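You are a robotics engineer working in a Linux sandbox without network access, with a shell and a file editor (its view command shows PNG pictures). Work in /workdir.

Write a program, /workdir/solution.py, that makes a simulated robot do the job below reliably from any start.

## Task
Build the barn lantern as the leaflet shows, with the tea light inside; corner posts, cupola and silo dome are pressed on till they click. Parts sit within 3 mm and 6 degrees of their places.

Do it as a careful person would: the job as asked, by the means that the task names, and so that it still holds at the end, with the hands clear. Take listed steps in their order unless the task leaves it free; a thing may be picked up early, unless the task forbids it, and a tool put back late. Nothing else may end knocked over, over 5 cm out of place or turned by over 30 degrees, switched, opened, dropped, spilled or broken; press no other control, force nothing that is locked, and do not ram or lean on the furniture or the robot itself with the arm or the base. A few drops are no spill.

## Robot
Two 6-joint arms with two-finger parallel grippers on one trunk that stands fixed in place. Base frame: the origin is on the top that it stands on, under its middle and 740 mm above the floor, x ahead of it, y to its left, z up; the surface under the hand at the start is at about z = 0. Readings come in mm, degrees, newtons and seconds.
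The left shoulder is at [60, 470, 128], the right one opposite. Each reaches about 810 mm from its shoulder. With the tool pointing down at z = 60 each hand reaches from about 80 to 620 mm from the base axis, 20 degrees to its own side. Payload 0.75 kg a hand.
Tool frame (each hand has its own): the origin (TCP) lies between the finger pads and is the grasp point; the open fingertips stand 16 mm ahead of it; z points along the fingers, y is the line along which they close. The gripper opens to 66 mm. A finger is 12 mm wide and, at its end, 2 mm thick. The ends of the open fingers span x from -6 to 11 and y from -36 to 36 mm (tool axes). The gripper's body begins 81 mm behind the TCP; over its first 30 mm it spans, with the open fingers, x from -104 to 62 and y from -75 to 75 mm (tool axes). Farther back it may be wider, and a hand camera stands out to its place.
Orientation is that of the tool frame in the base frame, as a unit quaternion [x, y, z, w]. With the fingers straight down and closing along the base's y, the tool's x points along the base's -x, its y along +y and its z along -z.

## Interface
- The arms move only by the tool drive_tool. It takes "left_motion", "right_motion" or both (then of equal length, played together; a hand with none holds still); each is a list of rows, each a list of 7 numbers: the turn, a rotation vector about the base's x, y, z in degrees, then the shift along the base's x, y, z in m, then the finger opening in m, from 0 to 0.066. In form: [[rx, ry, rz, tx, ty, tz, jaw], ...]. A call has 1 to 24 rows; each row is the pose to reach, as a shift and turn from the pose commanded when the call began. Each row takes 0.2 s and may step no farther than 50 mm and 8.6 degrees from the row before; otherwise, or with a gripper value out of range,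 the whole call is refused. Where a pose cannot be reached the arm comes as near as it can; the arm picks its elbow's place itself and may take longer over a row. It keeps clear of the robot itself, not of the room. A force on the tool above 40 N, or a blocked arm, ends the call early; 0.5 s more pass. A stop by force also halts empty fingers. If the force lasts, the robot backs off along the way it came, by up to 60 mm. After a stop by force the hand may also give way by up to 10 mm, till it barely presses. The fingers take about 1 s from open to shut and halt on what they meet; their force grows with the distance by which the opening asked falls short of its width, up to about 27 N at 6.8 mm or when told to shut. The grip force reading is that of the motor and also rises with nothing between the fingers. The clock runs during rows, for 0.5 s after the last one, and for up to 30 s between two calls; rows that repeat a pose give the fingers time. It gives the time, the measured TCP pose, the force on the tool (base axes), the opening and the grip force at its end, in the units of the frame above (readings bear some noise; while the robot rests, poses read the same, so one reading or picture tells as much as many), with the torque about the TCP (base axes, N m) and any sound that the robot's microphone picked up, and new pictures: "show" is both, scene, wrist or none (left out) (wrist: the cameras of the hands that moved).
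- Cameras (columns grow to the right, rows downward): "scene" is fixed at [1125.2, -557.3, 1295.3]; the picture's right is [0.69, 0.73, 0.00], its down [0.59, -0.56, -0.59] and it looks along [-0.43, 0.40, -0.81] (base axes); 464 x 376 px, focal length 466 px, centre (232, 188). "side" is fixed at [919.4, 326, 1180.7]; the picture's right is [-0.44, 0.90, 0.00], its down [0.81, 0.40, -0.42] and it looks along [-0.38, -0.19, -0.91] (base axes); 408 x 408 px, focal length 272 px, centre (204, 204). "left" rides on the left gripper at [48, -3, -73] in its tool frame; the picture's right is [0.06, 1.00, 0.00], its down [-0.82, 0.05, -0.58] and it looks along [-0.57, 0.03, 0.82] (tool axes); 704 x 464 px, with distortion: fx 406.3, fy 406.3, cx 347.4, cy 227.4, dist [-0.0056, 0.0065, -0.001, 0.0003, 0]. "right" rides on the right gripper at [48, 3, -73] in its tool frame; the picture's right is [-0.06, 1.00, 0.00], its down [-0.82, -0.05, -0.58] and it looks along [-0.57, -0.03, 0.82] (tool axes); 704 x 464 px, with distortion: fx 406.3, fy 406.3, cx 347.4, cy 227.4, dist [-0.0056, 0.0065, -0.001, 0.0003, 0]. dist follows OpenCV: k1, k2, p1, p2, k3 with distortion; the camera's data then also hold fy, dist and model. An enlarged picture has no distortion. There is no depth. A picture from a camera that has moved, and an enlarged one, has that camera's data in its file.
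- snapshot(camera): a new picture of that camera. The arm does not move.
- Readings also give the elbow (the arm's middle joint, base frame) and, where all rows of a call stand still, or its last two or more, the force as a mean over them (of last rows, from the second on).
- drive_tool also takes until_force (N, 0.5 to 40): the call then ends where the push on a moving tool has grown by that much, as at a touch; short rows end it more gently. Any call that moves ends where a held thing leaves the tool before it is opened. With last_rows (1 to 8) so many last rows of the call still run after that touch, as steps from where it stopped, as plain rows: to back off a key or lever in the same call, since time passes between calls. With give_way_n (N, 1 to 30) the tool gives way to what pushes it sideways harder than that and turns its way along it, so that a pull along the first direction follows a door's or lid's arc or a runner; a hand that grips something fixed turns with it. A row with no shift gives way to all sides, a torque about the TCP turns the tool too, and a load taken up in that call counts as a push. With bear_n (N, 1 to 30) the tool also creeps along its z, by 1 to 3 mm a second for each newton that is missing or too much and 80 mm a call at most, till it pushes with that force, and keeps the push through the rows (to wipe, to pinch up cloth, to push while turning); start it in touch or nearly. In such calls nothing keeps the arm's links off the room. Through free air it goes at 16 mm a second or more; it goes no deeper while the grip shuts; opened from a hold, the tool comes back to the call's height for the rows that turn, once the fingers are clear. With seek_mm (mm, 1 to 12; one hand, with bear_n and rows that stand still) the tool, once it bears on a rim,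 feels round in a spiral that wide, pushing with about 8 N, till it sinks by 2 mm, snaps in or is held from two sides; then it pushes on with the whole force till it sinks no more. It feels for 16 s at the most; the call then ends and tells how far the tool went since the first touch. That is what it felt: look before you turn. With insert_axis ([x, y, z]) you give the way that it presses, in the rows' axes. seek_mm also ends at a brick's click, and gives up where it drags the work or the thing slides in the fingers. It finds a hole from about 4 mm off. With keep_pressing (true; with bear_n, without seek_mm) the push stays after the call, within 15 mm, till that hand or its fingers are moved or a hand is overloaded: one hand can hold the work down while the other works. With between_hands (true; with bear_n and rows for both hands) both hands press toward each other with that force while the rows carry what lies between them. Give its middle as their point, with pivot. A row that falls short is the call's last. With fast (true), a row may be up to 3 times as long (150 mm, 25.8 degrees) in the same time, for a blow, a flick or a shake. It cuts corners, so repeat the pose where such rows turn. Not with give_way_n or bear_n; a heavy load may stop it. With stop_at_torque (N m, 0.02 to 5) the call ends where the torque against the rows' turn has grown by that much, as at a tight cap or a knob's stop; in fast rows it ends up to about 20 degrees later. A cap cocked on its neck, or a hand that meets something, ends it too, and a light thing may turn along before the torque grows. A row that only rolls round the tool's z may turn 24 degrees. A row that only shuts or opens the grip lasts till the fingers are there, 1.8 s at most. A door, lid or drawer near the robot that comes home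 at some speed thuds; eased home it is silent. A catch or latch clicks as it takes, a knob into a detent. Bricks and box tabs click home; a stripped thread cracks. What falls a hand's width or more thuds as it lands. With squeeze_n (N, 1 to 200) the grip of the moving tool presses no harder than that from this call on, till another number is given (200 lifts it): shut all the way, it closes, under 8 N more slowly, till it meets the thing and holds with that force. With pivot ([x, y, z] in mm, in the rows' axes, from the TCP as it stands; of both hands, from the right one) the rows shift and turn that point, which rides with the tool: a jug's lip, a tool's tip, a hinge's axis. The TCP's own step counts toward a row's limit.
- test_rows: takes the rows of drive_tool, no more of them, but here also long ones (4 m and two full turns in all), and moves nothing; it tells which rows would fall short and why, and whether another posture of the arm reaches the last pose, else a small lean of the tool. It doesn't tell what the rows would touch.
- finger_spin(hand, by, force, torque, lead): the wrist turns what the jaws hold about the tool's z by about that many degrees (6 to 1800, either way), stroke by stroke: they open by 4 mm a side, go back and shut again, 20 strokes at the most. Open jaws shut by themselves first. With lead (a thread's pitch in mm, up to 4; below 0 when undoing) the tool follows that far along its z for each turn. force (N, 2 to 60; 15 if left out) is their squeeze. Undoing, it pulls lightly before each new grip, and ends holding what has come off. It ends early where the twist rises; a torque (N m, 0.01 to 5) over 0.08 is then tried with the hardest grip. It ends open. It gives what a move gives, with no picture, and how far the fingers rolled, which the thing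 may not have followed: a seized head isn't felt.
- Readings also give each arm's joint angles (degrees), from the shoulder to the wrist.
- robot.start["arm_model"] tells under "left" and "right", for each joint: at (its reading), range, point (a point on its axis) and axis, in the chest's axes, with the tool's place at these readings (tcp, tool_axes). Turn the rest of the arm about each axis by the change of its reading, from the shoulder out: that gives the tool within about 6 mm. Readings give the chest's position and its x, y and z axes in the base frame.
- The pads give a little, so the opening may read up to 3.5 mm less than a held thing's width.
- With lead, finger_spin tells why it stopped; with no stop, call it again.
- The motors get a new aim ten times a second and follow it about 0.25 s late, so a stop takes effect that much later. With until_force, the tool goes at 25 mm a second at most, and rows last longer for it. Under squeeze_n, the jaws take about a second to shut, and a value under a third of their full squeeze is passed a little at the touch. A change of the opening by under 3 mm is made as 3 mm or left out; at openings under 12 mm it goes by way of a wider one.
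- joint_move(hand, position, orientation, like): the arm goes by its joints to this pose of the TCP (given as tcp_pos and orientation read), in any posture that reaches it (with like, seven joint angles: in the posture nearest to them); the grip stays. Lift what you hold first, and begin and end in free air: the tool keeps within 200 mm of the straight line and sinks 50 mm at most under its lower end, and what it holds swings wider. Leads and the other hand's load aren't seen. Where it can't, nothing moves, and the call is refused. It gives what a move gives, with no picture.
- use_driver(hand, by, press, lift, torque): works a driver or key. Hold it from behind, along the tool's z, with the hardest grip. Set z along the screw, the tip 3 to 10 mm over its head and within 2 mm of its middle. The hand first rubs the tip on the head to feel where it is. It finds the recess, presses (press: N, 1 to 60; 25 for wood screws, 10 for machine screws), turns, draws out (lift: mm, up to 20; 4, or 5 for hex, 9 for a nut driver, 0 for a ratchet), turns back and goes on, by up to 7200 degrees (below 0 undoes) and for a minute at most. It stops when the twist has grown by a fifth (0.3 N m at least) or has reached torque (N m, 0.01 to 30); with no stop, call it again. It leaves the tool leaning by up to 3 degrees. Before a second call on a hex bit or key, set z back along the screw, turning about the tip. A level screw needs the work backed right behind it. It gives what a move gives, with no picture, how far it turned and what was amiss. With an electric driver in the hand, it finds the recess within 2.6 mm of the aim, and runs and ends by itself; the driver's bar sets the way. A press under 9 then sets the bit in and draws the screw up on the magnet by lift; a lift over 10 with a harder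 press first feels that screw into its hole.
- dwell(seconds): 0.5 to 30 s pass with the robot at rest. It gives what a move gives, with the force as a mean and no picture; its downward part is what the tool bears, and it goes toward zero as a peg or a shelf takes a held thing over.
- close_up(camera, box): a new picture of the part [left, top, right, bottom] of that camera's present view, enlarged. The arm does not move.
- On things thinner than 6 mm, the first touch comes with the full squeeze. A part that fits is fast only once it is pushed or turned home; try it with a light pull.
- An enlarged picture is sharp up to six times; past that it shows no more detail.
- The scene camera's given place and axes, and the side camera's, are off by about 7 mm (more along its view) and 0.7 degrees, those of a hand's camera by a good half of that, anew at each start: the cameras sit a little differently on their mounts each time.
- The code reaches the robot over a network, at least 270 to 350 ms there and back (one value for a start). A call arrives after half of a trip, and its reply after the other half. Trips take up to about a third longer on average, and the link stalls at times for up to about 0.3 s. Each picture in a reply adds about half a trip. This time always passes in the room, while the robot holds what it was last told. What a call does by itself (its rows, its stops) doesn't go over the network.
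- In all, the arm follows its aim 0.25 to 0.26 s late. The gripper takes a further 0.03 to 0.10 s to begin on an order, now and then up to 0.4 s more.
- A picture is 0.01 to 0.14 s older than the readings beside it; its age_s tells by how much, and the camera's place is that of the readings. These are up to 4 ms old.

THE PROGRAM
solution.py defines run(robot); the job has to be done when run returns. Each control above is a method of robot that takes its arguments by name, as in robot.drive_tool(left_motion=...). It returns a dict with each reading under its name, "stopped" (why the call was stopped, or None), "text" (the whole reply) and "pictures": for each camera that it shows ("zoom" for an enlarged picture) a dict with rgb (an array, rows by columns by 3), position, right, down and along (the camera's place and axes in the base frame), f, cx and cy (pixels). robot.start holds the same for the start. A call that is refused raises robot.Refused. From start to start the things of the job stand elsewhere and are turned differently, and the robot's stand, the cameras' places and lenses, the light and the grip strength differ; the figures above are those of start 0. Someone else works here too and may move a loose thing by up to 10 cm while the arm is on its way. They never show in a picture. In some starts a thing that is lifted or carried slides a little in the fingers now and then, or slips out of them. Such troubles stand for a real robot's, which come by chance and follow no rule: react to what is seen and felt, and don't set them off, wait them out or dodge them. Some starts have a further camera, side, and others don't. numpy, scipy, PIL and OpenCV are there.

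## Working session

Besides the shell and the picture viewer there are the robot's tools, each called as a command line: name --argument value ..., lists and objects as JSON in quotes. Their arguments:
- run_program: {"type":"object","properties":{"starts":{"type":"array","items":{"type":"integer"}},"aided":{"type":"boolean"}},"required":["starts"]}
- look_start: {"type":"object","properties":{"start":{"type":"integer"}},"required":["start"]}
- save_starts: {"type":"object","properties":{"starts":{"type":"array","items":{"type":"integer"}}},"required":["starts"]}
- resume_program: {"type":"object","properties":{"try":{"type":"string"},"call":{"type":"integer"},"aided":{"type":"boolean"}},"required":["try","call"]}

Start 0 reads:
clock: 0.0
left_tcp_pos: [326.7, 717.1, 235.4]
left_orientation: [-0.002, 1.0, -0.009, -0.011]
left_contact_force: [-0.5, -0.1, 0.1]
left_moment: [0.04, -0.03, -0.05]
left_finger_gap: 66.0
left_grasp_force: 0.0
left_joint angles: [-42.8, 1.9, 0.0, 86.4, -0.1, 93.4, -42.6]
left_elbow: [111.0, 517.0, 426.1]
right_tcp_pos: [317.7, -151.7, 240.7]
right_orientation: [-0.003, 1.0, -0.008, -0.008]
right_contact_force: [0.6, 0.2, 0.4]
right_moment: [-0.02, -0.04, 0.01]
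right_finger_gap: 66.0
right_grasp_force: 0.1
right_joint angles: [50.9, 10.9, 0.0, 73.5, 0.2, 96.9, 50.5]
right_elbow: [133.1, -380.1, 411.2]
chest position: [-0.2, 0.1, 128.1]
chest axes: [[1.0, 0.0, 0.0], [0.0, 1.0, 0.0], [0.0, 0.0, 1.0]]
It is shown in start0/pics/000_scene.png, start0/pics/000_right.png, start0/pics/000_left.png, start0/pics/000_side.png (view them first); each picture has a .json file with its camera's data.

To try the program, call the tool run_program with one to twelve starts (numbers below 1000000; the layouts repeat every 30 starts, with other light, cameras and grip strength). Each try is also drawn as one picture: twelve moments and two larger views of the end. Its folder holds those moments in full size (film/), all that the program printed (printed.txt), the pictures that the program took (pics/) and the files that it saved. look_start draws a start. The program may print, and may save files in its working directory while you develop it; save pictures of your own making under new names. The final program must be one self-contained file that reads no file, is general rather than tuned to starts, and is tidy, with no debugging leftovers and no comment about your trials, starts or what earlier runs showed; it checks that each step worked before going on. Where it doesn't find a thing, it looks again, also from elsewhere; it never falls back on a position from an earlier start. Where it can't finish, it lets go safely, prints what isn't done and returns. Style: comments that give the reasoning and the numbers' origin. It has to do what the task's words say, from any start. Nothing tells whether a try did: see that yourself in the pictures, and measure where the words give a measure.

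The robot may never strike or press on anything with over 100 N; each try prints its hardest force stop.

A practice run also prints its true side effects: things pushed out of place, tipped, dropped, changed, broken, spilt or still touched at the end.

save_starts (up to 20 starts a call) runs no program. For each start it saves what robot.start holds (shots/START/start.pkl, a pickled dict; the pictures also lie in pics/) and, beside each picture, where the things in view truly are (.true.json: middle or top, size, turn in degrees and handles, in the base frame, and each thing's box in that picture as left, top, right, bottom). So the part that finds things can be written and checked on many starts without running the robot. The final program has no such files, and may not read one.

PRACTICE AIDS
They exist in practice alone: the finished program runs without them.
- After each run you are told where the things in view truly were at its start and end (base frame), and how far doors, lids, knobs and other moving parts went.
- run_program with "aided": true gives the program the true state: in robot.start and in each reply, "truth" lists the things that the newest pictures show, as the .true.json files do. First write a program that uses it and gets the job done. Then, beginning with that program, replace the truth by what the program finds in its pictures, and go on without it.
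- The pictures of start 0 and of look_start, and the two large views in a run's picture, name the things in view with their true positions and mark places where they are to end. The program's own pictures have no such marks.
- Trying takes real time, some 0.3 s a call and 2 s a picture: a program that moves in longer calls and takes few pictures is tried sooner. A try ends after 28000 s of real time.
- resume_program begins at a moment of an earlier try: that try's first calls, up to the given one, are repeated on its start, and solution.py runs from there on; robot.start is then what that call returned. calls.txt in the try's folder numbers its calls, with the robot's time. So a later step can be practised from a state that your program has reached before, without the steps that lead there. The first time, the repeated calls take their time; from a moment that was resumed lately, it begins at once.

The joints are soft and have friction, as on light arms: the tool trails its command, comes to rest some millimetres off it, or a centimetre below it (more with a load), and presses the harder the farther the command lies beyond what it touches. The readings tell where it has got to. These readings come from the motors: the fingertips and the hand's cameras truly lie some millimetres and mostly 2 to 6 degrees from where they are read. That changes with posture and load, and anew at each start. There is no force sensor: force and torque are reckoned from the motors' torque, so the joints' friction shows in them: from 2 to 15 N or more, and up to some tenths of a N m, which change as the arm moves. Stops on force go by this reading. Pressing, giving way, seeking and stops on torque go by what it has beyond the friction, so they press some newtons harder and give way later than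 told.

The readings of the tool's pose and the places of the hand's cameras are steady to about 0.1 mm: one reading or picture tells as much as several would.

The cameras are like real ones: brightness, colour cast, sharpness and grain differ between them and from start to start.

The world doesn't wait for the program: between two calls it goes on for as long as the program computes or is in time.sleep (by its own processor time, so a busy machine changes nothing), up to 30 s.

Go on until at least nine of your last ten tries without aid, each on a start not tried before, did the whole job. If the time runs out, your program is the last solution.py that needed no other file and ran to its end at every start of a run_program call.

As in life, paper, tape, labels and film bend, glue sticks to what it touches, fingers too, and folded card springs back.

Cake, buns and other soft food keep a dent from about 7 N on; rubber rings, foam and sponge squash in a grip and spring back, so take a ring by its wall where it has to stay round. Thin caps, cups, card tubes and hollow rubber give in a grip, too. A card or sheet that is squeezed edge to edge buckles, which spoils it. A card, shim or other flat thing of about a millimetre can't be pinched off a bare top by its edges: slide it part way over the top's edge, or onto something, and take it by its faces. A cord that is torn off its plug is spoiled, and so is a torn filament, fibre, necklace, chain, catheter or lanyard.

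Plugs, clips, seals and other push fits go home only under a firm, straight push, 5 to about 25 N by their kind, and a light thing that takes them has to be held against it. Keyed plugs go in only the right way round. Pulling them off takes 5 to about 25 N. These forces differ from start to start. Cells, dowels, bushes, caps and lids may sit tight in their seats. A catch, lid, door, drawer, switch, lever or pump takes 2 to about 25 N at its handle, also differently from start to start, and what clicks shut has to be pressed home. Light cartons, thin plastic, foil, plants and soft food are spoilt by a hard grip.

```bash
cd /workdir; ls -laR . | head -60; cat start0/pics/*.json; nproc; free -g; python3 -V; pip list 2>/dev/null
```

```text
.:
total 16
drwxr-xr-x  4 agent agent 4096 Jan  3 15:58 .
drwxr-xr-x 22 root  root  4096 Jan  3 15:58 ..
drwxr-xr-x  2 agent agent 4096 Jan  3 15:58 pics
drwxr-xr-x  3 agent agent 4096 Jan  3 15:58 start0

./pics:
total 8
drwxr-xr-x 2 agent agent 4096 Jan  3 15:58 .
drwxr-xr-x 4 agent agent 4096 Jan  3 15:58 ..

./start0:
total 12
drwxr-xr-x 3 agent agent 4096 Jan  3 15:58 .
drwxr-xr-x 4 agent agent 4096 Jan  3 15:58 ..
drwxr-xr-x 2 agent agent 4096 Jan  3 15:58 pics

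./start0/pics:
total 1504
drwxr-xr-x 2 agent agent   4096 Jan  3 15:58 .
drwxr-xr-x 3 agent agent   4096 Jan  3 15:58 ..
-rw-r--r-- 1 agent agent    272 Jan  1  1970 000_left.json
-rw-r--r-- 1 agent agent 461355 Jan  1  1970 000_left.png
-rw-r--r-- 1 agent agent    274 Jan  1  1970 000_right.json
-rw-r--r-- 1 agent agent 398437 Jan  1  1970 000_right.png
-rw-r--r-- 1 agent agent    197 Jan  1  1970 000_scene.json
-rw-r--r-- 1 agent agent 348981 Jan  1  1970 000_scene.png
-rw-r--r-- 1 agent agent    196 Jan  1  1970 000_side.json
-rw-r--r-- 1 agent agent 297416 Jan  1  1970 000_side.png
{"position": [279.9, 715.9, 309.5], "right": [-0.0646, 0.9978, -0.0168], "down": [0.8289, 0.063, 0.5557], "along": [0.5555, 0.0219, -0.8311], "f": 406.3, "cx": 347.4, "cy": 227.4, "fy": 406.3, "dist": [-0.0056, 0.0065, -0.001, 0.0003, 0], "model": "radial", "age_s": 0.03}{"position": [272.5, -148.7, 314.9], "right": [0.0524, 0.9985, -0.0167], "down": [0.826, -0.034, 0.5627], "along": [0.5612, -0.0433, -0.8265], "f": 406.3, "cx": 347.4, "cy": 227.4, "fy": 406.3, "dist": [-0.0056, 0.0065, -0.001, 0.0003, 0], "model": "radial", "age_s": 0.044}{"position": [1125.2, -557.3, 1295.3], "right": [0.6885, 0.7252, 0.0], "down": [0.5874, -0.5576, -0.5865], "along": [-0.4254, 0.4038, -0.8099], "f": 465.6, "cx": 232.0, "cy": 188.0, "age_s": 0.095}{"position": [919.4, 326.0, 1180.7], "right": [-0.4429, 0.8966, 0.0], "down": [0.8117, 0.4009, -0.4247], "along": [-0.3808, -0.1881, -0.9053], "f": 271.5, "cx": 204.0, "cy": 204.0, "age_s": 0.109}2
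               total        used        free      shared  buff/cache   available
Mem:               3           0           3           0           0           3
Swap:              0           0           0
Python 3.13.15
```

View /workdir/start0/pics/000_scene.png

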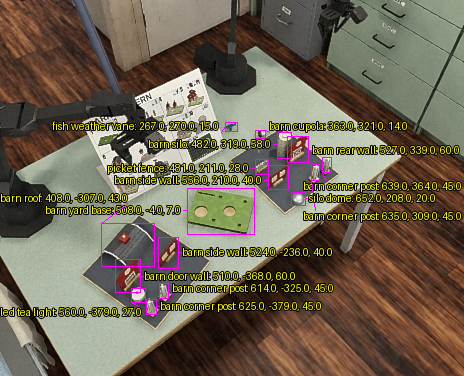

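View /workdir/start0/pics/000_right.png

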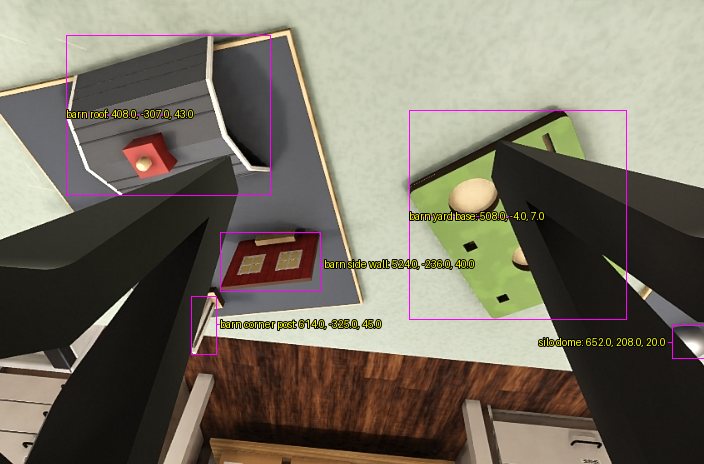

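View /workdir/start0/pics/000_left.png

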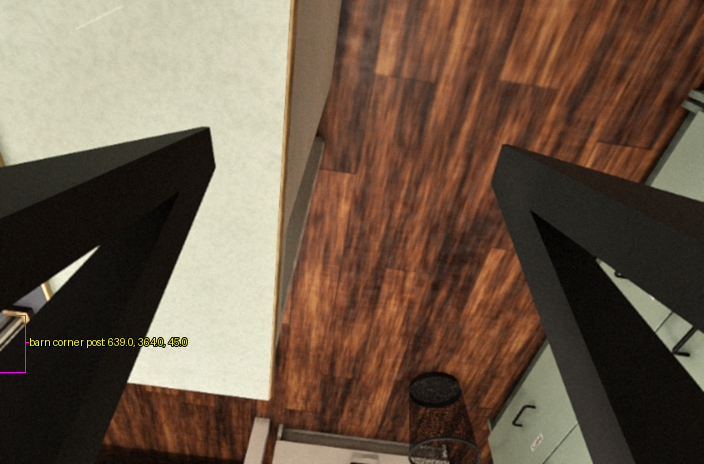

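View /workdir/start0/pics/000_side.png

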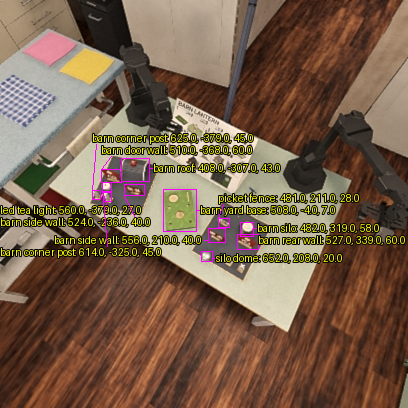

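save_starts --starts '[0,1,2,3,4,5,6,7,8,9,10,11,12,13,14,15,16,17,18,19]'

```text
shots/0: start.pkl, pics/000_scene.true.json, pics/000_right.true.json, pics/000_left.true.json, pics/000_side.true.json
shots/1: start.pkl, pics/000_scene.true.json, pics/000_right.true.json, pics/000_left.true.json, pics/000_side.true.json
shots/2: start.pkl, pics/000_scene.true.json, pics/000_right.true.json, pics/000_left.true.json, pics/000_side.true.json
shots/3: start.pkl, pics/000_scene.true.json, pics/000_right.true.json, pics/000_left.true.json, pics/000_side.true.json
shots/4: start.pkl, pics/000_scene.true.json, pics/000_right.true.json, pics/000_left.true.json, pics/000_side.true.json
shots/5: start.pkl, pics/000_scene.true.json, pics/000_right.true.json, pics/000_left.true.json, pics/000_side.true.json
shots/6: start.pkl, pics/000_scene.true.json, pics/000_right.true.json, pics/000_left.true.json, pics/000_side.true.json
shots/7: start.pkl, pics/000_scene.true.json, pics/000_right.true.json, pics/000_left.true.json, pics/000_side.true.json
shots/8: start.pkl, pics/000_scene.true.json, pics/000_right.true.json, pics/000_left.true.json, pics/000_side.true.json
shots/9: start.pkl, pics/000_scene.true.json, pics/000_right.true.json, pics/000_left.true.json, pics/000_side.true.json
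shots/10: start.pkl, pics/000_scene.true.json, pics/000_right.true.json, pics/000_left.true.json, pics/000_side.true.json
shots/11: start.pkl, pics/000_scene.true.json, pics/000_right.true.json, pics/000_left.true.json, pics/000_side.true.json
shots/12: start.pkl, pics/000_scene.true.json, pics/000_right.true.json, pics/000_left.true.json, pics/000_side.true.json
shots/13: start.pkl, pics/000_scene.true.json, pics/000_right.true.json, pics/000_left.true.json, pics/000_side.true.json
shots/14: start.pkl, pics/000_scene.true.json, pics/000_right.true.json, pics/000_left.true.json, pics/000_side.true.json
shots/15: start.pkl, pics/000_scene.true.json, pics/000_right.true.json, pics/000_left.true.json, pics/000_side.true.json
shots/16: start.pkl, pics/000_scene.true.json, pics/000_right.true.json, pics/000_left.true.json, pics/000_side.true.json
shots/17: start.pkl, pics/000_scene.true.json, pics/000_right.true.json, pics/000_left.true.json, pics/000_side.true.json
shots/18: start.pkl, pics/000_scene.true.json, pics/000_right.true.json, pics/000_left.true.json, pics/000_side.true.json
shots/19: start.pkl, pics/000_scene.true.json, pics/000_right.true.json, pics/000_left.true.json, pics/000_side.true.json
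```

```bash
cd /workdir; ls -R shots | head -40; python3 -c "
import numpy, scipy, PIL, cv2; print(numpy.__version__, scipy.__version__, PIL.__version__, cv2.__version__)"; python3 -c "import matplotlib; print(matplotlib.__version__)"; which gcc g++ cc
```

```text
shots:
0
1
10
11
12
13
14
15
16
17
18
19
2
3
4
5
6
7
8
9

shots/0:
pics
start.pkl

shots/0/pics:
000_left.json
000_left.png
000_left.true.json
000_right.json
000_right.png
000_right.true.json
000_scene.json
000_scene.png
000_scene.true.json
000_side.json
000_side.png
000_side.true.json

2.3.5 1.16.1 12.3.0 4.12.0Traceback (most recent call last):
  File "<string>", line 1, in <module>
    import matplotlib; print(matplotlib.__version__)
    ^^^^^^^^^^^^^^^^^
ModuleNotFoundError: No module named 'matplotlib'
which: no gcc in (/usr/local/sbin:/usr/local/bin:/usr/sbin:/usr/bin:/sbin:/bin)
which: no g++ in (/usr/local/sbin:/usr/local/bin:/usr/sbin:/usr/bin:/sbin:/bin)
which: no cc in (/usr/local/sbin:/usr/local/bin:/usr/sbin:/usr/bin:/sbin:/bin)
```

```bash
cd /workdir; python3 -c "
import json
for t in json.load(open('shots/0/pics/000_scene.true.json')): print(t)
" || cat shots/0/pics/000_scene.true.json; python3 -c "
import pickle
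s=pickle.load(open('shots/0/start.pkl','rb'))
for k,v in s.items():
    if k=='pictures':
        for c,p in v.items(): print(c,{a:(b.shape if a=='rgb' else b) for a,b in p.items()})
    else: print(k,v)
"
```

```text
time_s
things
stopped None
text clock: 0.0
left_tcp_pos: [326.7, 717.1, 235.4]
left_orientation: [-0.002, 1.0, -0.009, -0.011]
left_contact_force: [-0.5, -0.1, 0.1]
left_moment: [0.04, -0.03, -0.05]
left_finger_gap: 66.0
left_grasp_force: 0.0
left_joint angles: [-42.8, 1.9, 0.0, 86.4, -0.1, 93.4, -42.6]
left_elbow: [111.0, 517.0, 426.1]
right_tcp_pos: [317.7, -151.7, 240.7]
right_orientation: [-0.003, 1.0, -0.008, -0.008]
right_contact_force: [0.6, 0.2, 0.4]
right_moment: [-0.02, -0.04, 0.01]
right_finger_gap: 66.0
right_grasp_force: 0.1
right_joint angles: [50.9, 10.9, 0.0, 73.5, 0.2, 96.9, 50.5]
right_elbow: [133.1, -380.1, 411.2]
chest position: [-0.2, 0.1, 128.1]
chest axes: [[1.0, 0.0, 0.0], [0.0, 1.0, 0.0], [0.0, 0.0, 1.0]]
clock 0.0
left_tcp_pos [326.7, 717.1, 235.4]
left_orientation [-0.002, 1.0, -0.009, -0.011]
left_contact_force [-0.5, -0.1, 0.1]
left_moment [0.04, -0.03, -0.05]
left_finger_gap 66.0
left_grasp_force 0.0
left_joint angles [-42.8, 1.9, 0.0, 86.4, -0.1, 93.4, -42.6]
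left_elbow [111.0, 517.0, 426.1]
right_tcp_pos [317.7, -151.7, 240.7]
right_orientation [-0.003, 1.0, -0.008, -0.008]
right_contact_force [0.6, 0.2, 0.4]
right_moment [-0.02, -0.04, 0.01]
right_finger_gap 66.0
right_grasp_force 0.1
right_joint angles [50.9, 10.9, 0.0, 73.5, 0.2, 96.9, 50.5]
right_elbow [133.1, -380.1, 411.2]
chest position [-0.2, 0.1, 128.1]
chest axes [[1.0, 0.0, 0.0], [0.0, 1.0, 0.0], [0.0, 0.0, 1.0]]
scene {'position': array([1125.2, -557.3, 1295.3]), 'right': array([0.6885, 0.7252, 0.    ]), 'down': array([ 0.5874, -0.5576, -0.5865]), 'along': array([-0.4254,  0.4038, -0.8099]), 'f': 465.6, 'cx': 232.0, 'cy': 188.0, 'age_s': 0.095, 'rgb': (376, 464, 3)}
right {'position': array([ 272.5, -148.7,  314.9]), 'right': array([ 0.0524,  0.9985, -0.0167]), 'down': array([ 0.826 , -0.034 ,  0.5627]), 'along': array([ 0.5612, -0.0433, -0.8265]), 'f': 406.3, 'cx': 347.4, 'cy': 227.4, 'fy': 406.3, 'dist': array([-0.0056,  0.0065, -0.001 ,  0.0003,  0.    ]), 'model': 'radial', 'age_s': 0.044, 'rgb': (464, 704, 3)}
left {'position': array([279.9, 715.9, 309.5]), 'right': array([-0.0646,  0.9978, -0.0168]), 'down': array([0.8289, 0.063 , 0.5557]), 'along': array([ 0.5555,  0.0219, -0.8311]), 'f': 406.3, 'cx': 347.4, 'cy': 227.4, 'fy': 406.3, 'dist': array([-0.0056,  0.0065, -0.001 ,  0.0003,  0.    ]), 'model': 'radial', 'age_s': 0.03, 'rgb': (464, 704, 3)}
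side {'position': array([ 919.4,  326. , 1180.7]), 'right': array([-0.4429,  0.8966,  0.    ]), 'down': array([ 0.8117,  0.4009, -0.4247]), 'along': array([-0.3808, -0.1881, -0.9053]), 'f': 271.5, 'cx': 204.0, 'cy': 204.0, 'age_s': 0.109, 'rgb': (408, 408, 3)}
arm_model {'left': {'at': [-42.77, 1.9, 0.0, 86.38, -0.15, 93.37, -42.58], 'range': [[-175.0, 175.0], [-104.0, 70.0], [0.0, 0.0], [2.0, 178.0], [-175.0, 175.0], [-105.0, 126.0], [-175.0, 175.0]], 'point': [[60.0, 470.0, -48.0], [60.0, 470.0, 0.0], [60.0, 470.0, 0.0], [111.0, 517.2, 297.9], [257.7, 652.9, 303.9], [331.1, 720.8, 306.9], [328.7, 718.9, 202.2]], 'axis': [[0.0, 0.0, -1.0], [-0.679, 0.7341, 0.0], [0.0, 0.0, 0.0], [-0.679, 0.7341, 0.0], [-0.7338, -0.6787, -0.0301], [-0.6791, 0.7341, 0.0026], [0.0228, 0.0176, 0.9996]], 'slides': [False, False, False, False, False, False, False], 'tcp': [326.6, 717.2, 107.3], 'tool_axes': [[-0.9997, -0.0039, 0.0221], [-0.0043, 0.9998, -0.0175], [-0.022, -0.0176, -0.9996]]}, 'right': {'at': [50.92, 10.94, 0.0, 73.48, 0.16, 96.86, 50.49], 'range': [[-175.0, 175.0], [-104.0, 70.0], [0.0, 0.0], [2.0, 178.0], [-175.0, 175.0], [-105.0, 126.0], [-175.0, 175.0]], 'point': [[60.0, -470.0, -48.0], [60.0, -470.0, 0.0], [60.0, -470.0, 0.0], [132.8, -380.4, 283.3], [258.3, -225.9, 302.7], [321.0, -148.7, 312.5], [319.3, -150.3, 207.8]], 'axis': [[0.0, 0.0, 1.0], [-0.7762, 0.6305, 0.0], [0.0, 0.0, 0.0], [-0.7762, 0.6305, 0.0], [0.6275, 0.7725, 0.0973], [-0.7764, 0.6303, 0.0028], [-0.0162, -0.0155, -0.9998]], 'slides': [False, False, False, False, False, False, False], 'tcp': [317.8, -151.8, 112.8], 'tool_axes': [[-0.9999, -0.0068, 0.0155], [-0.007, 0.9999, -0.0154], [-0.0154, -0.0155, -0.9998]]}}
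```

```bash
cd /workdir; python3 -c "
import json
for s in (0,1):
  d=json.load(open(f'shots/{s}/pics/000_scene.true.json'))
  for t in d['things']: print(t)
  print()
"; cat shots/0/pics/000_right.true.json
cat > solution.py <<'E'
def run(robot):
    for box in ([80,60,220,200],[100,70,170,140],[150,65,220,135],[100,125,170,195],[150,115,220,185],[80,210,220,340],[220,110,345,220],[180,175,262,245]):
        robot.close_up(camera="scene", box=box)
    robot.close_up(camera="side", box=[165,90,265,200])
    robot.close_up(camera="right", box=[400,90,640,330])
    robot.close_up(camera="right", box=[60,20,340,300])
E
```

```text
{'name': 'barn yard base', 'centre': [508.0, -4.0, 7.0], 'size': [196.0, 136.0, 14.0], 'yaw': -146.0, 'tilt': 0, 'foot_top_z': [0.0, 15.0], 'box': [187, 188, 254, 234]}
{'name': 'led tea light', 'centre': [560.0, -379.0, 27.0], 'size': [38.0, 38.0, 37.0], 'yaw': 129.0, 'tilt': 0, 'foot_top_z': [8.0, 45.0], 'box': [131, 288, 145, 302]}
{'name': 'barn side wall', 'centre': [524.0, -236.0, 40.0], 'size': [83.0, 4.0, 64.0], 'yaw': 102.0, 'tilt': 0, 'foot_top_z': [8.0, 72.0], 'box': [158, 237, 178, 268]}
{'name': 'barn side wall', 'centre': [556.0, 210.0, 40.0], 'size': [83.0, 4.0, 64.0], 'yaw': 85.0, 'tilt': 0, 'foot_top_z': [8.0, 72.0], 'box': [268, 165, 288, 189]}
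{'name': 'barn door wall', 'centre': [510.0, -368.0, 60.0], 'size': [98.0, 4.0, 104.0], 'yaw': 102.0, 'tilt': 0, 'foot_top_z': [8.0, 112.0], 'box': [115, 259, 140, 292]}
{'name': 'barn rear wall', 'centre': [527.0, 339.0, 60.0], 'size': [98.0, 4.0, 104.0], 'yaw': 85.0, 'tilt': 0, 'foot_top_z': [8.0, 112.0], 'box': [287, 136, 308, 162]}
{'name': 'barn roof', 'centre': [408.0, -307.0, 43.0], 'size': [113.0, 118.0, 69.0], 'yaw': 15.0, 'tilt': 0, 'foot_top_z': [8.0, 77.0], 'box': [101, 223, 154, 266]}
{'name': 'fish weather vane', 'centre': [267.0, 270.0, 15.0], 'size': [45.0, 10.0, 30.0], 'yaw': 72.0, 'tilt': 0, 'foot_top_z': [0.0, 30.0], 'box': [225, 122, 237, 131]}
{'name': 'barn silo', 'centre': [482.0, 319.0, 58.0], 'size': [42.0, 42.0, 99.0], 'yaw': -81.0, 'tilt': 0, 'foot_top_z': [8.0, 107.0], 'box': [277, 132, 291, 158]}
{'name': 'picket fence', 'centre': [481.0, 211.0, 28.0], 'size': [56.0, 4.0, 39.0], 'yaw': 85.0, 'tilt': 0, 'foot_top_z': [8.0, 47.0], 'box': [255, 159, 268, 174]}
{'name': 'barn corner post', 'centre': [625.0, -379.0, 45.0], 'size': [14.0, 14.0, 73.0], 'yaw': 102.0, 'tilt': 0, 'foot_top_z': [9.0, 81.0], 'box': [146, 299, 156, 314]}
{'name': 'barn corner post', 'centre': [639.0, 364.0, 45.0], 'size': [14.0, 14.0, 73.0], 'yaw': 85.0, 'tilt': 0, 'foot_top_z': [9.0, 81.0], 'box': [322, 157, 331, 172]}
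{'name': 'barn corner post', 'centre': [614.0, -325.0, 45.0], 'size': [14.0, 14.0, 73.0], 'yaw': 102.0, 'tilt': 0, 'foot_top_z': [9.0, 81.0], 'box': [159, 283, 168, 298]}
{'name': 'barn corner post', 'centre': [635.0, 309.0, 45.0], 'size': [14.0, 14.0, 73.0], 'yaw': 85.0, 'tilt': 0, 'foot_top_z': [9.0, 81.0], 'box': [311, 164, 319, 180]}
{'name': 'barn cupola', 'centre': [363.0, 321.0, 14.0], 'size': [28.0, 28.0, 37.0], 'yaw': 133.0, 'tilt': 78, 'foot_top_z': [-7.0, 36.0], 'box': [255, 130, 265, 138]}
{'name': 'silo dome', 'centre': [652.0, 208.0, 20.0], 'size': [45.0, 43.0, 23.0], 'yaw': -89.0, 'tilt': 0, 'foot_top_z': [8.0, 31.0], 'box': [291, 192, 305, 205]}

{'name': 'barn yard base', 'centre': [533.0, -11.0, 7.0], 'size': [196.0, 136.0, 14.0], 'yaw': 94.0, 'tilt': 0, 'foot_top_z': [0.0, 15.0], 'box': [183, 196, 264, 262]}
{'name': 'led tea light', 'centre': [685.0, -313.0, 23.0], 'size': [38.0, 38.0, 37.0], 'yaw': -44.0, 'tilt': 19, 'foot_top_z': [-3.0, 50.0], 'box': [167, 320, 184, 338]}
{'name': 'barn side wall', 'centre': [561.0, -219.0, 40.0], 'size': [83.0, 4.0, 64.0], 'yaw': 91.0, 'tilt': 0, 'foot_top_z': [8.0, 72.0], 'box': [158, 252, 186, 286]}
{'name': 'barn side wall', 'centre': [548.0, 195.0, 40.0], 'size': [83.0, 4.0, 64.0], 'yaw': 93.0, 'tilt': 0, 'foot_top_z': [8.0, 72.0], 'box': [268, 170, 287, 200]}
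{'name': 'barn door wall', 'centre': [523.0, -346.0, 60.0], 'size': [98.0, 4.0, 104.0], 'yaw': 91.0, 'tilt': 0, 'foot_top_z': [8.0, 112.0], 'box': [103, 268, 137, 307]}
{'name': 'barn rear wall', 'centre': [501.0, 319.0, 60.0], 'size': [98.0, 4.0, 104.0], 'yaw': 93.0, 'tilt': 0, 'foot_top_z': [8.0, 112.0], 'box': [283, 139, 303, 171]}
{'name': 'barn roof', 'centre': [448.0, -241.0, 43.0], 'size': [113.0, 118.0, 69.0], 'yaw': 91.0, 'tilt': 0, 'foot_top_z': [8.0, 77.0], 'box': [110, 228, 171, 281]}
{'name': 'fish weather vane', 'centre': [368.0, 97.0, 15.0], 'size': [45.0, 10.0, 30.0], 'yaw': 151.0, 'tilt': 0, 'foot_top_z': [0.0, 30.0], 'box': [210, 169, 215, 182]}
{'name': 'barn silo', 'centre': [446.0, 293.0, 58.0], 'size': [42.0, 42.0, 99.0], 'yaw': -18.0, 'tilt': 0, 'foot_top_z': [8.0, 107.0], 'box': [267, 135, 282, 166]}
{'name': 'picket fence', 'centre': [473.0, 186.0, 28.0], 'size': [56.0, 4.0, 39.0], 'yaw': 93.0, 'tilt': 0, 'foot_top_z': [8.0, 47.0], 'box': [250, 169, 263, 187]}
{'name': 'barn corner post', 'centre': [634.0, -377.0, 45.0], 'size': [14.0, 14.0, 73.0], 'yaw': 91.0, 'tilt': 0, 'foot_top_z': [9.0, 81.0], 'box': [133, 315, 145, 337]}
{'name': 'barn corner post', 'centre': [609.0, 358.0, 45.0], 'size': [14.0, 14.0, 73.0], 'yaw': 93.0, 'tilt': 0, 'foot_top_z': [9.0, 81.0], 'box': [323, 157, 333, 176]}
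{'name': 'barn corner post', 'centre': [633.0, -322.0, 45.0], 'size': [14.0, 14.0, 73.0], 'yaw': 91.0, 'tilt': 0, 'foot_top_z': [9.0, 81.0], 'box': [152, 300, 163, 321]}
{'name': 'barn corner post', 'centre': [612.0, 303.0, 45.0], 'size': [14.0, 14.0, 73.0], 'yaw': 93.0, 'tilt': 0, 'foot_top_z': [9.0, 81.0], 'box': [313, 166, 322, 186]}
{'name': 'barn cupola', 'centre': [344.0, 289.0, 14.0], 'size': [28.0, 28.0, 37.0], 'yaw': -73.0, 'tilt': 78, 'foot_top_z': [-9.0, 37.0], 'box': [246, 143, 256, 151]}
{'name': 'silo dome', 'centre': [667.0, 149.0, 18.0], 'size': [45.0, 43.0, 23.0], 'yaw': -118.0, 'tilt': 19, 'foot_top_z': [-3.0, 38.0], 'box': [289, 213, 305, 229]}

{"time_s": 0.0, "things": [{"name": "barn yard base", "centre": [508.0, -4.0, 7.0], "size": [196.0, 136.0, 14.0], "yaw": -146.0, "tilt": 0, "foot_top_z": [0.0, 15.0], "box": [409, 110, 626, 319]}, {"name": "led tea light", "centre": [560.0, -379.0, 27.0], "size": [38.0, 38.0, 37.0], "yaw": 129.0, "tilt": 0, "foot_top_z": [8.0, 45.0]}, {"name": "barn side wall", "centre": [524.0, -236.0, 40.0], "size": [83.0, 4.0, 64.0], "yaw": 102.0, "tilt": 0, "foot_top_z": [8.0, 72.0], "box": [220, 232, 320, 291]}, {"name": "barn side wall", "centre": [556.0, 210.0, 40.0], "size": [83.0, 4.0, 64.0], "yaw": 85.0, "tilt": 0, "foot_top_z": [8.0, 72.0]}, {"name": "barn door wall", "centre": [510.0, -368.0, 60.0], "size": [98.0, 4.0, 104.0], "yaw": 102.0, "tilt": 0, "foot_top_z": [8.0, 112.0]}, {"name": "barn rear wall", "centre": [527.0, 339.0, 60.0], "size": [98.0, 4.0, 104.0], "yaw": 85.0, "tilt": 0, "foot_top_z": [8.0, 112.0]}, {"name": "barn roof", "centre": [408.0, -307.0, 43.0], "size": [113.0, 118.0, 69.0], "yaw": 15.0, "tilt": 0, "foot_top_z": [8.0, 77.0], "box": [66, 35, 270, 195]}, {"name": "fish weather vane", "centre":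 [267.0, 270.0, 15.0], "size": [45.0, 10.0, 30.0], "yaw": 72.0, "tilt": 0, "foot_top_z": [0.0, 30.0]}, {"name": "barn silo", "centre": [482.0, 319.0, 58.0], "size": [42.0, 42.0, 99.0], "yaw": -81.0, "tilt": 0, "foot_top_z": [8.0, 107.0]}, {"name": "picket fence", "centre": [481.0, 211.0, 28.0], "size": [56.0, 4.0, 39.0], "yaw": 85.0, "tilt": 0, "foot_top_z": [8.0, 47.0]}, {"name": "barn corner post", "centre": [625.0, -379.0, 45.0], "size": [14.0, 14.0, 73.0], "yaw": 102.0, "tilt": 0, "foot_top_z": [9.0, 81.0]}, {"name": "barn corner post", "centre": [639.0, 364.0, 45.0], "size": [14.0, 14.0, 73.0], "yaw": 85.0, "tilt": 0, "foot_top_z": [9.0, 81.0]}, {"name": "barn corner post", "centre": [614.0, -325.0, 45.0], "size": [14.0, 14.0, 73.0], "yaw": 102.0, "tilt": 0, "foot_top_z": [9.0, 81.0], "box": [191, 296, 216, 354]}, {"name": "barn corner post", "centre": [635.0, 309.0, 45.0], "size": [14.0, 14.0, 73.0], "yaw": 85.0, "tilt": 0, "foot_top_z": [9.0, 81.0]}, {"name": "barn cupola", "centre": [363.0, 321.0, 14.0], "size": [28.0, 28.0, 37.0], "yaw": 133.0, "tilt": 78, "foot_top_z": [-7.0, 36.0]}, {"name": "silo dome", "centre": [652.0, 208.0, 20.0], "size": [45.0, 43.0, 23.0], "yaw": -89.0, "tilt": 0, "foot_top_z": [8.0, 31.0], "box": [672, 325, 709, 358]}]}
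```

run_program --starts '[0]' --aided true

```text
start 0: the program ran to its end; ended at 6 s after 11 calls; force stops 0; side effects: none; picture: runs/002_start0/film.png
truly, at the start (base frame, mm): barn yard base middle [508.0, -4.0, 7.0], turned -146.0 degrees; led tea light middle [560.0, -379.0, 27.0], turned 129.0 degrees; barn side wall middle [524.0, -236.0, 40.0], turned 102.0 degrees; barn side wall middle [556.0, 210.0, 40.0], turned 85.0 degrees; barn door wall middle [510.0, -368.0, 60.0], turned 102.0 degrees; barn rear wall middle [527.0, 339.0, 60.0], turned 85.0 degrees; barn roof middle [408.0, -307.0, 43.0], turned 15.0 degrees; fish weather vane middle [267.0, 270.0, 15.0], turned 72.0 degrees; barn silo middle [482.0, 319.0, 58.0], turned -81.0 degrees; picket fence middle [481.0, 211.0, 28.0], turned 85.0 degrees; barn corner post middle [625.0, -379.0, 45.0], turned 102.0 degrees; barn corner post middle [639.0, 364.0, 45.0], turned 85.0 degrees; barn corner post middle [614.0, -325.0, 45.0], turned 102.0 degrees; barn corner post middle [635.0, 309.0, 45.0], turned 85.0 degrees; barn cupola middle [363.0, 321.0, 14.0], turned 133.0 degrees; silo dome middle [652.0, 208.0, 20.0], turned -89.0 degrees
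truly, at the end (base frame, mm): barn yard base middle [508.0, -4.0, 7.0], turned -146.0 degrees; led tea light middle [560.0, -379.0, 27.0], turned 129.0 degrees; barn side wall middle [524.0, -236.0, 40.0], turned 102.0 degrees; barn side wall middle [556.0, 210.0, 40.0], turned 85.0 degrees; barn door wall middle [510.0, -368.0, 60.0], turned 102.0 degrees; barn rear wall middle [527.0, 339.0, 60.0], turned 85.0 degrees; barn roof middle [408.0, -307.0, 43.0], turned 15.0 degrees; fish weather vane middle [267.0, 270.0, 15.0], turned 72.0 degrees; barn silo middle [482.0, 319.0, 58.0], turned -81.0 degrees; picket fence middle [481.0, 211.0, 28.0], turned 85.0 degrees; barn corner post middle [625.0, -379.0, 45.0], turned 102.0 degrees; barn corner post middle [639.0, 364.0, 45.0], turned 85.0 degrees; barn corner post middle [614.0, -325.0, 45.0], turned 102.0 degrees; barn corner post middle [635.0, 309.0, 45.0], turned 85.0 degrees; barn cupola middle [363.0, 321.0, 14.0], turned 133.0 degrees; silo dome middle [652.0, 208.0, 20.0], turned -89.0 degrees
```

```bash
cd /workdir; ls -R runs/002_start0; cat runs/002_start0/calls.txt
```

```text
runs/002_start0:
calls.txt
film
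film.png
pics
printed.txt
solution.py

runs/002_start0/film:
00_0s.png
01_0s.png
02_0s.png
03_5s.png
04_5s.png
05_5s.png
06_5s.png
07_5s.png
08_5s.png
09_6s.png
10_6s.png
11_6s.png

runs/002_start0/pics:
000_left.json
000_left.png
000_right.json
000_right.png
000_scene.json
000_scene.png
000_side.json
000_side.png
001_zoom.json
001_zoom.png
002_zoom.json
002_zoom.png
003_zoom.json
003_zoom.png
004_zoom.json
004_zoom.png
005_zoom.json
005_zoom.png
006_zoom.json
006_zoom.png
007_zoom.json
007_zoom.png
008_zoom.json
008_zoom.png
009_zoom.json
009_zoom.png
010_zoom.json
010_zoom.png
011_zoom.json
011_zoom.png
1 0.2 s close_up
2 0.7 s close_up
3 1.3 s close_up
4 1.8 s close_up
5 2.3 s close_up
6 2.8 s close_up
7 3.3 s close_up
8 3.9 s close_up
9 4.4 s close_up
10 4.9 s close_up
11 5.4 s close_up
```

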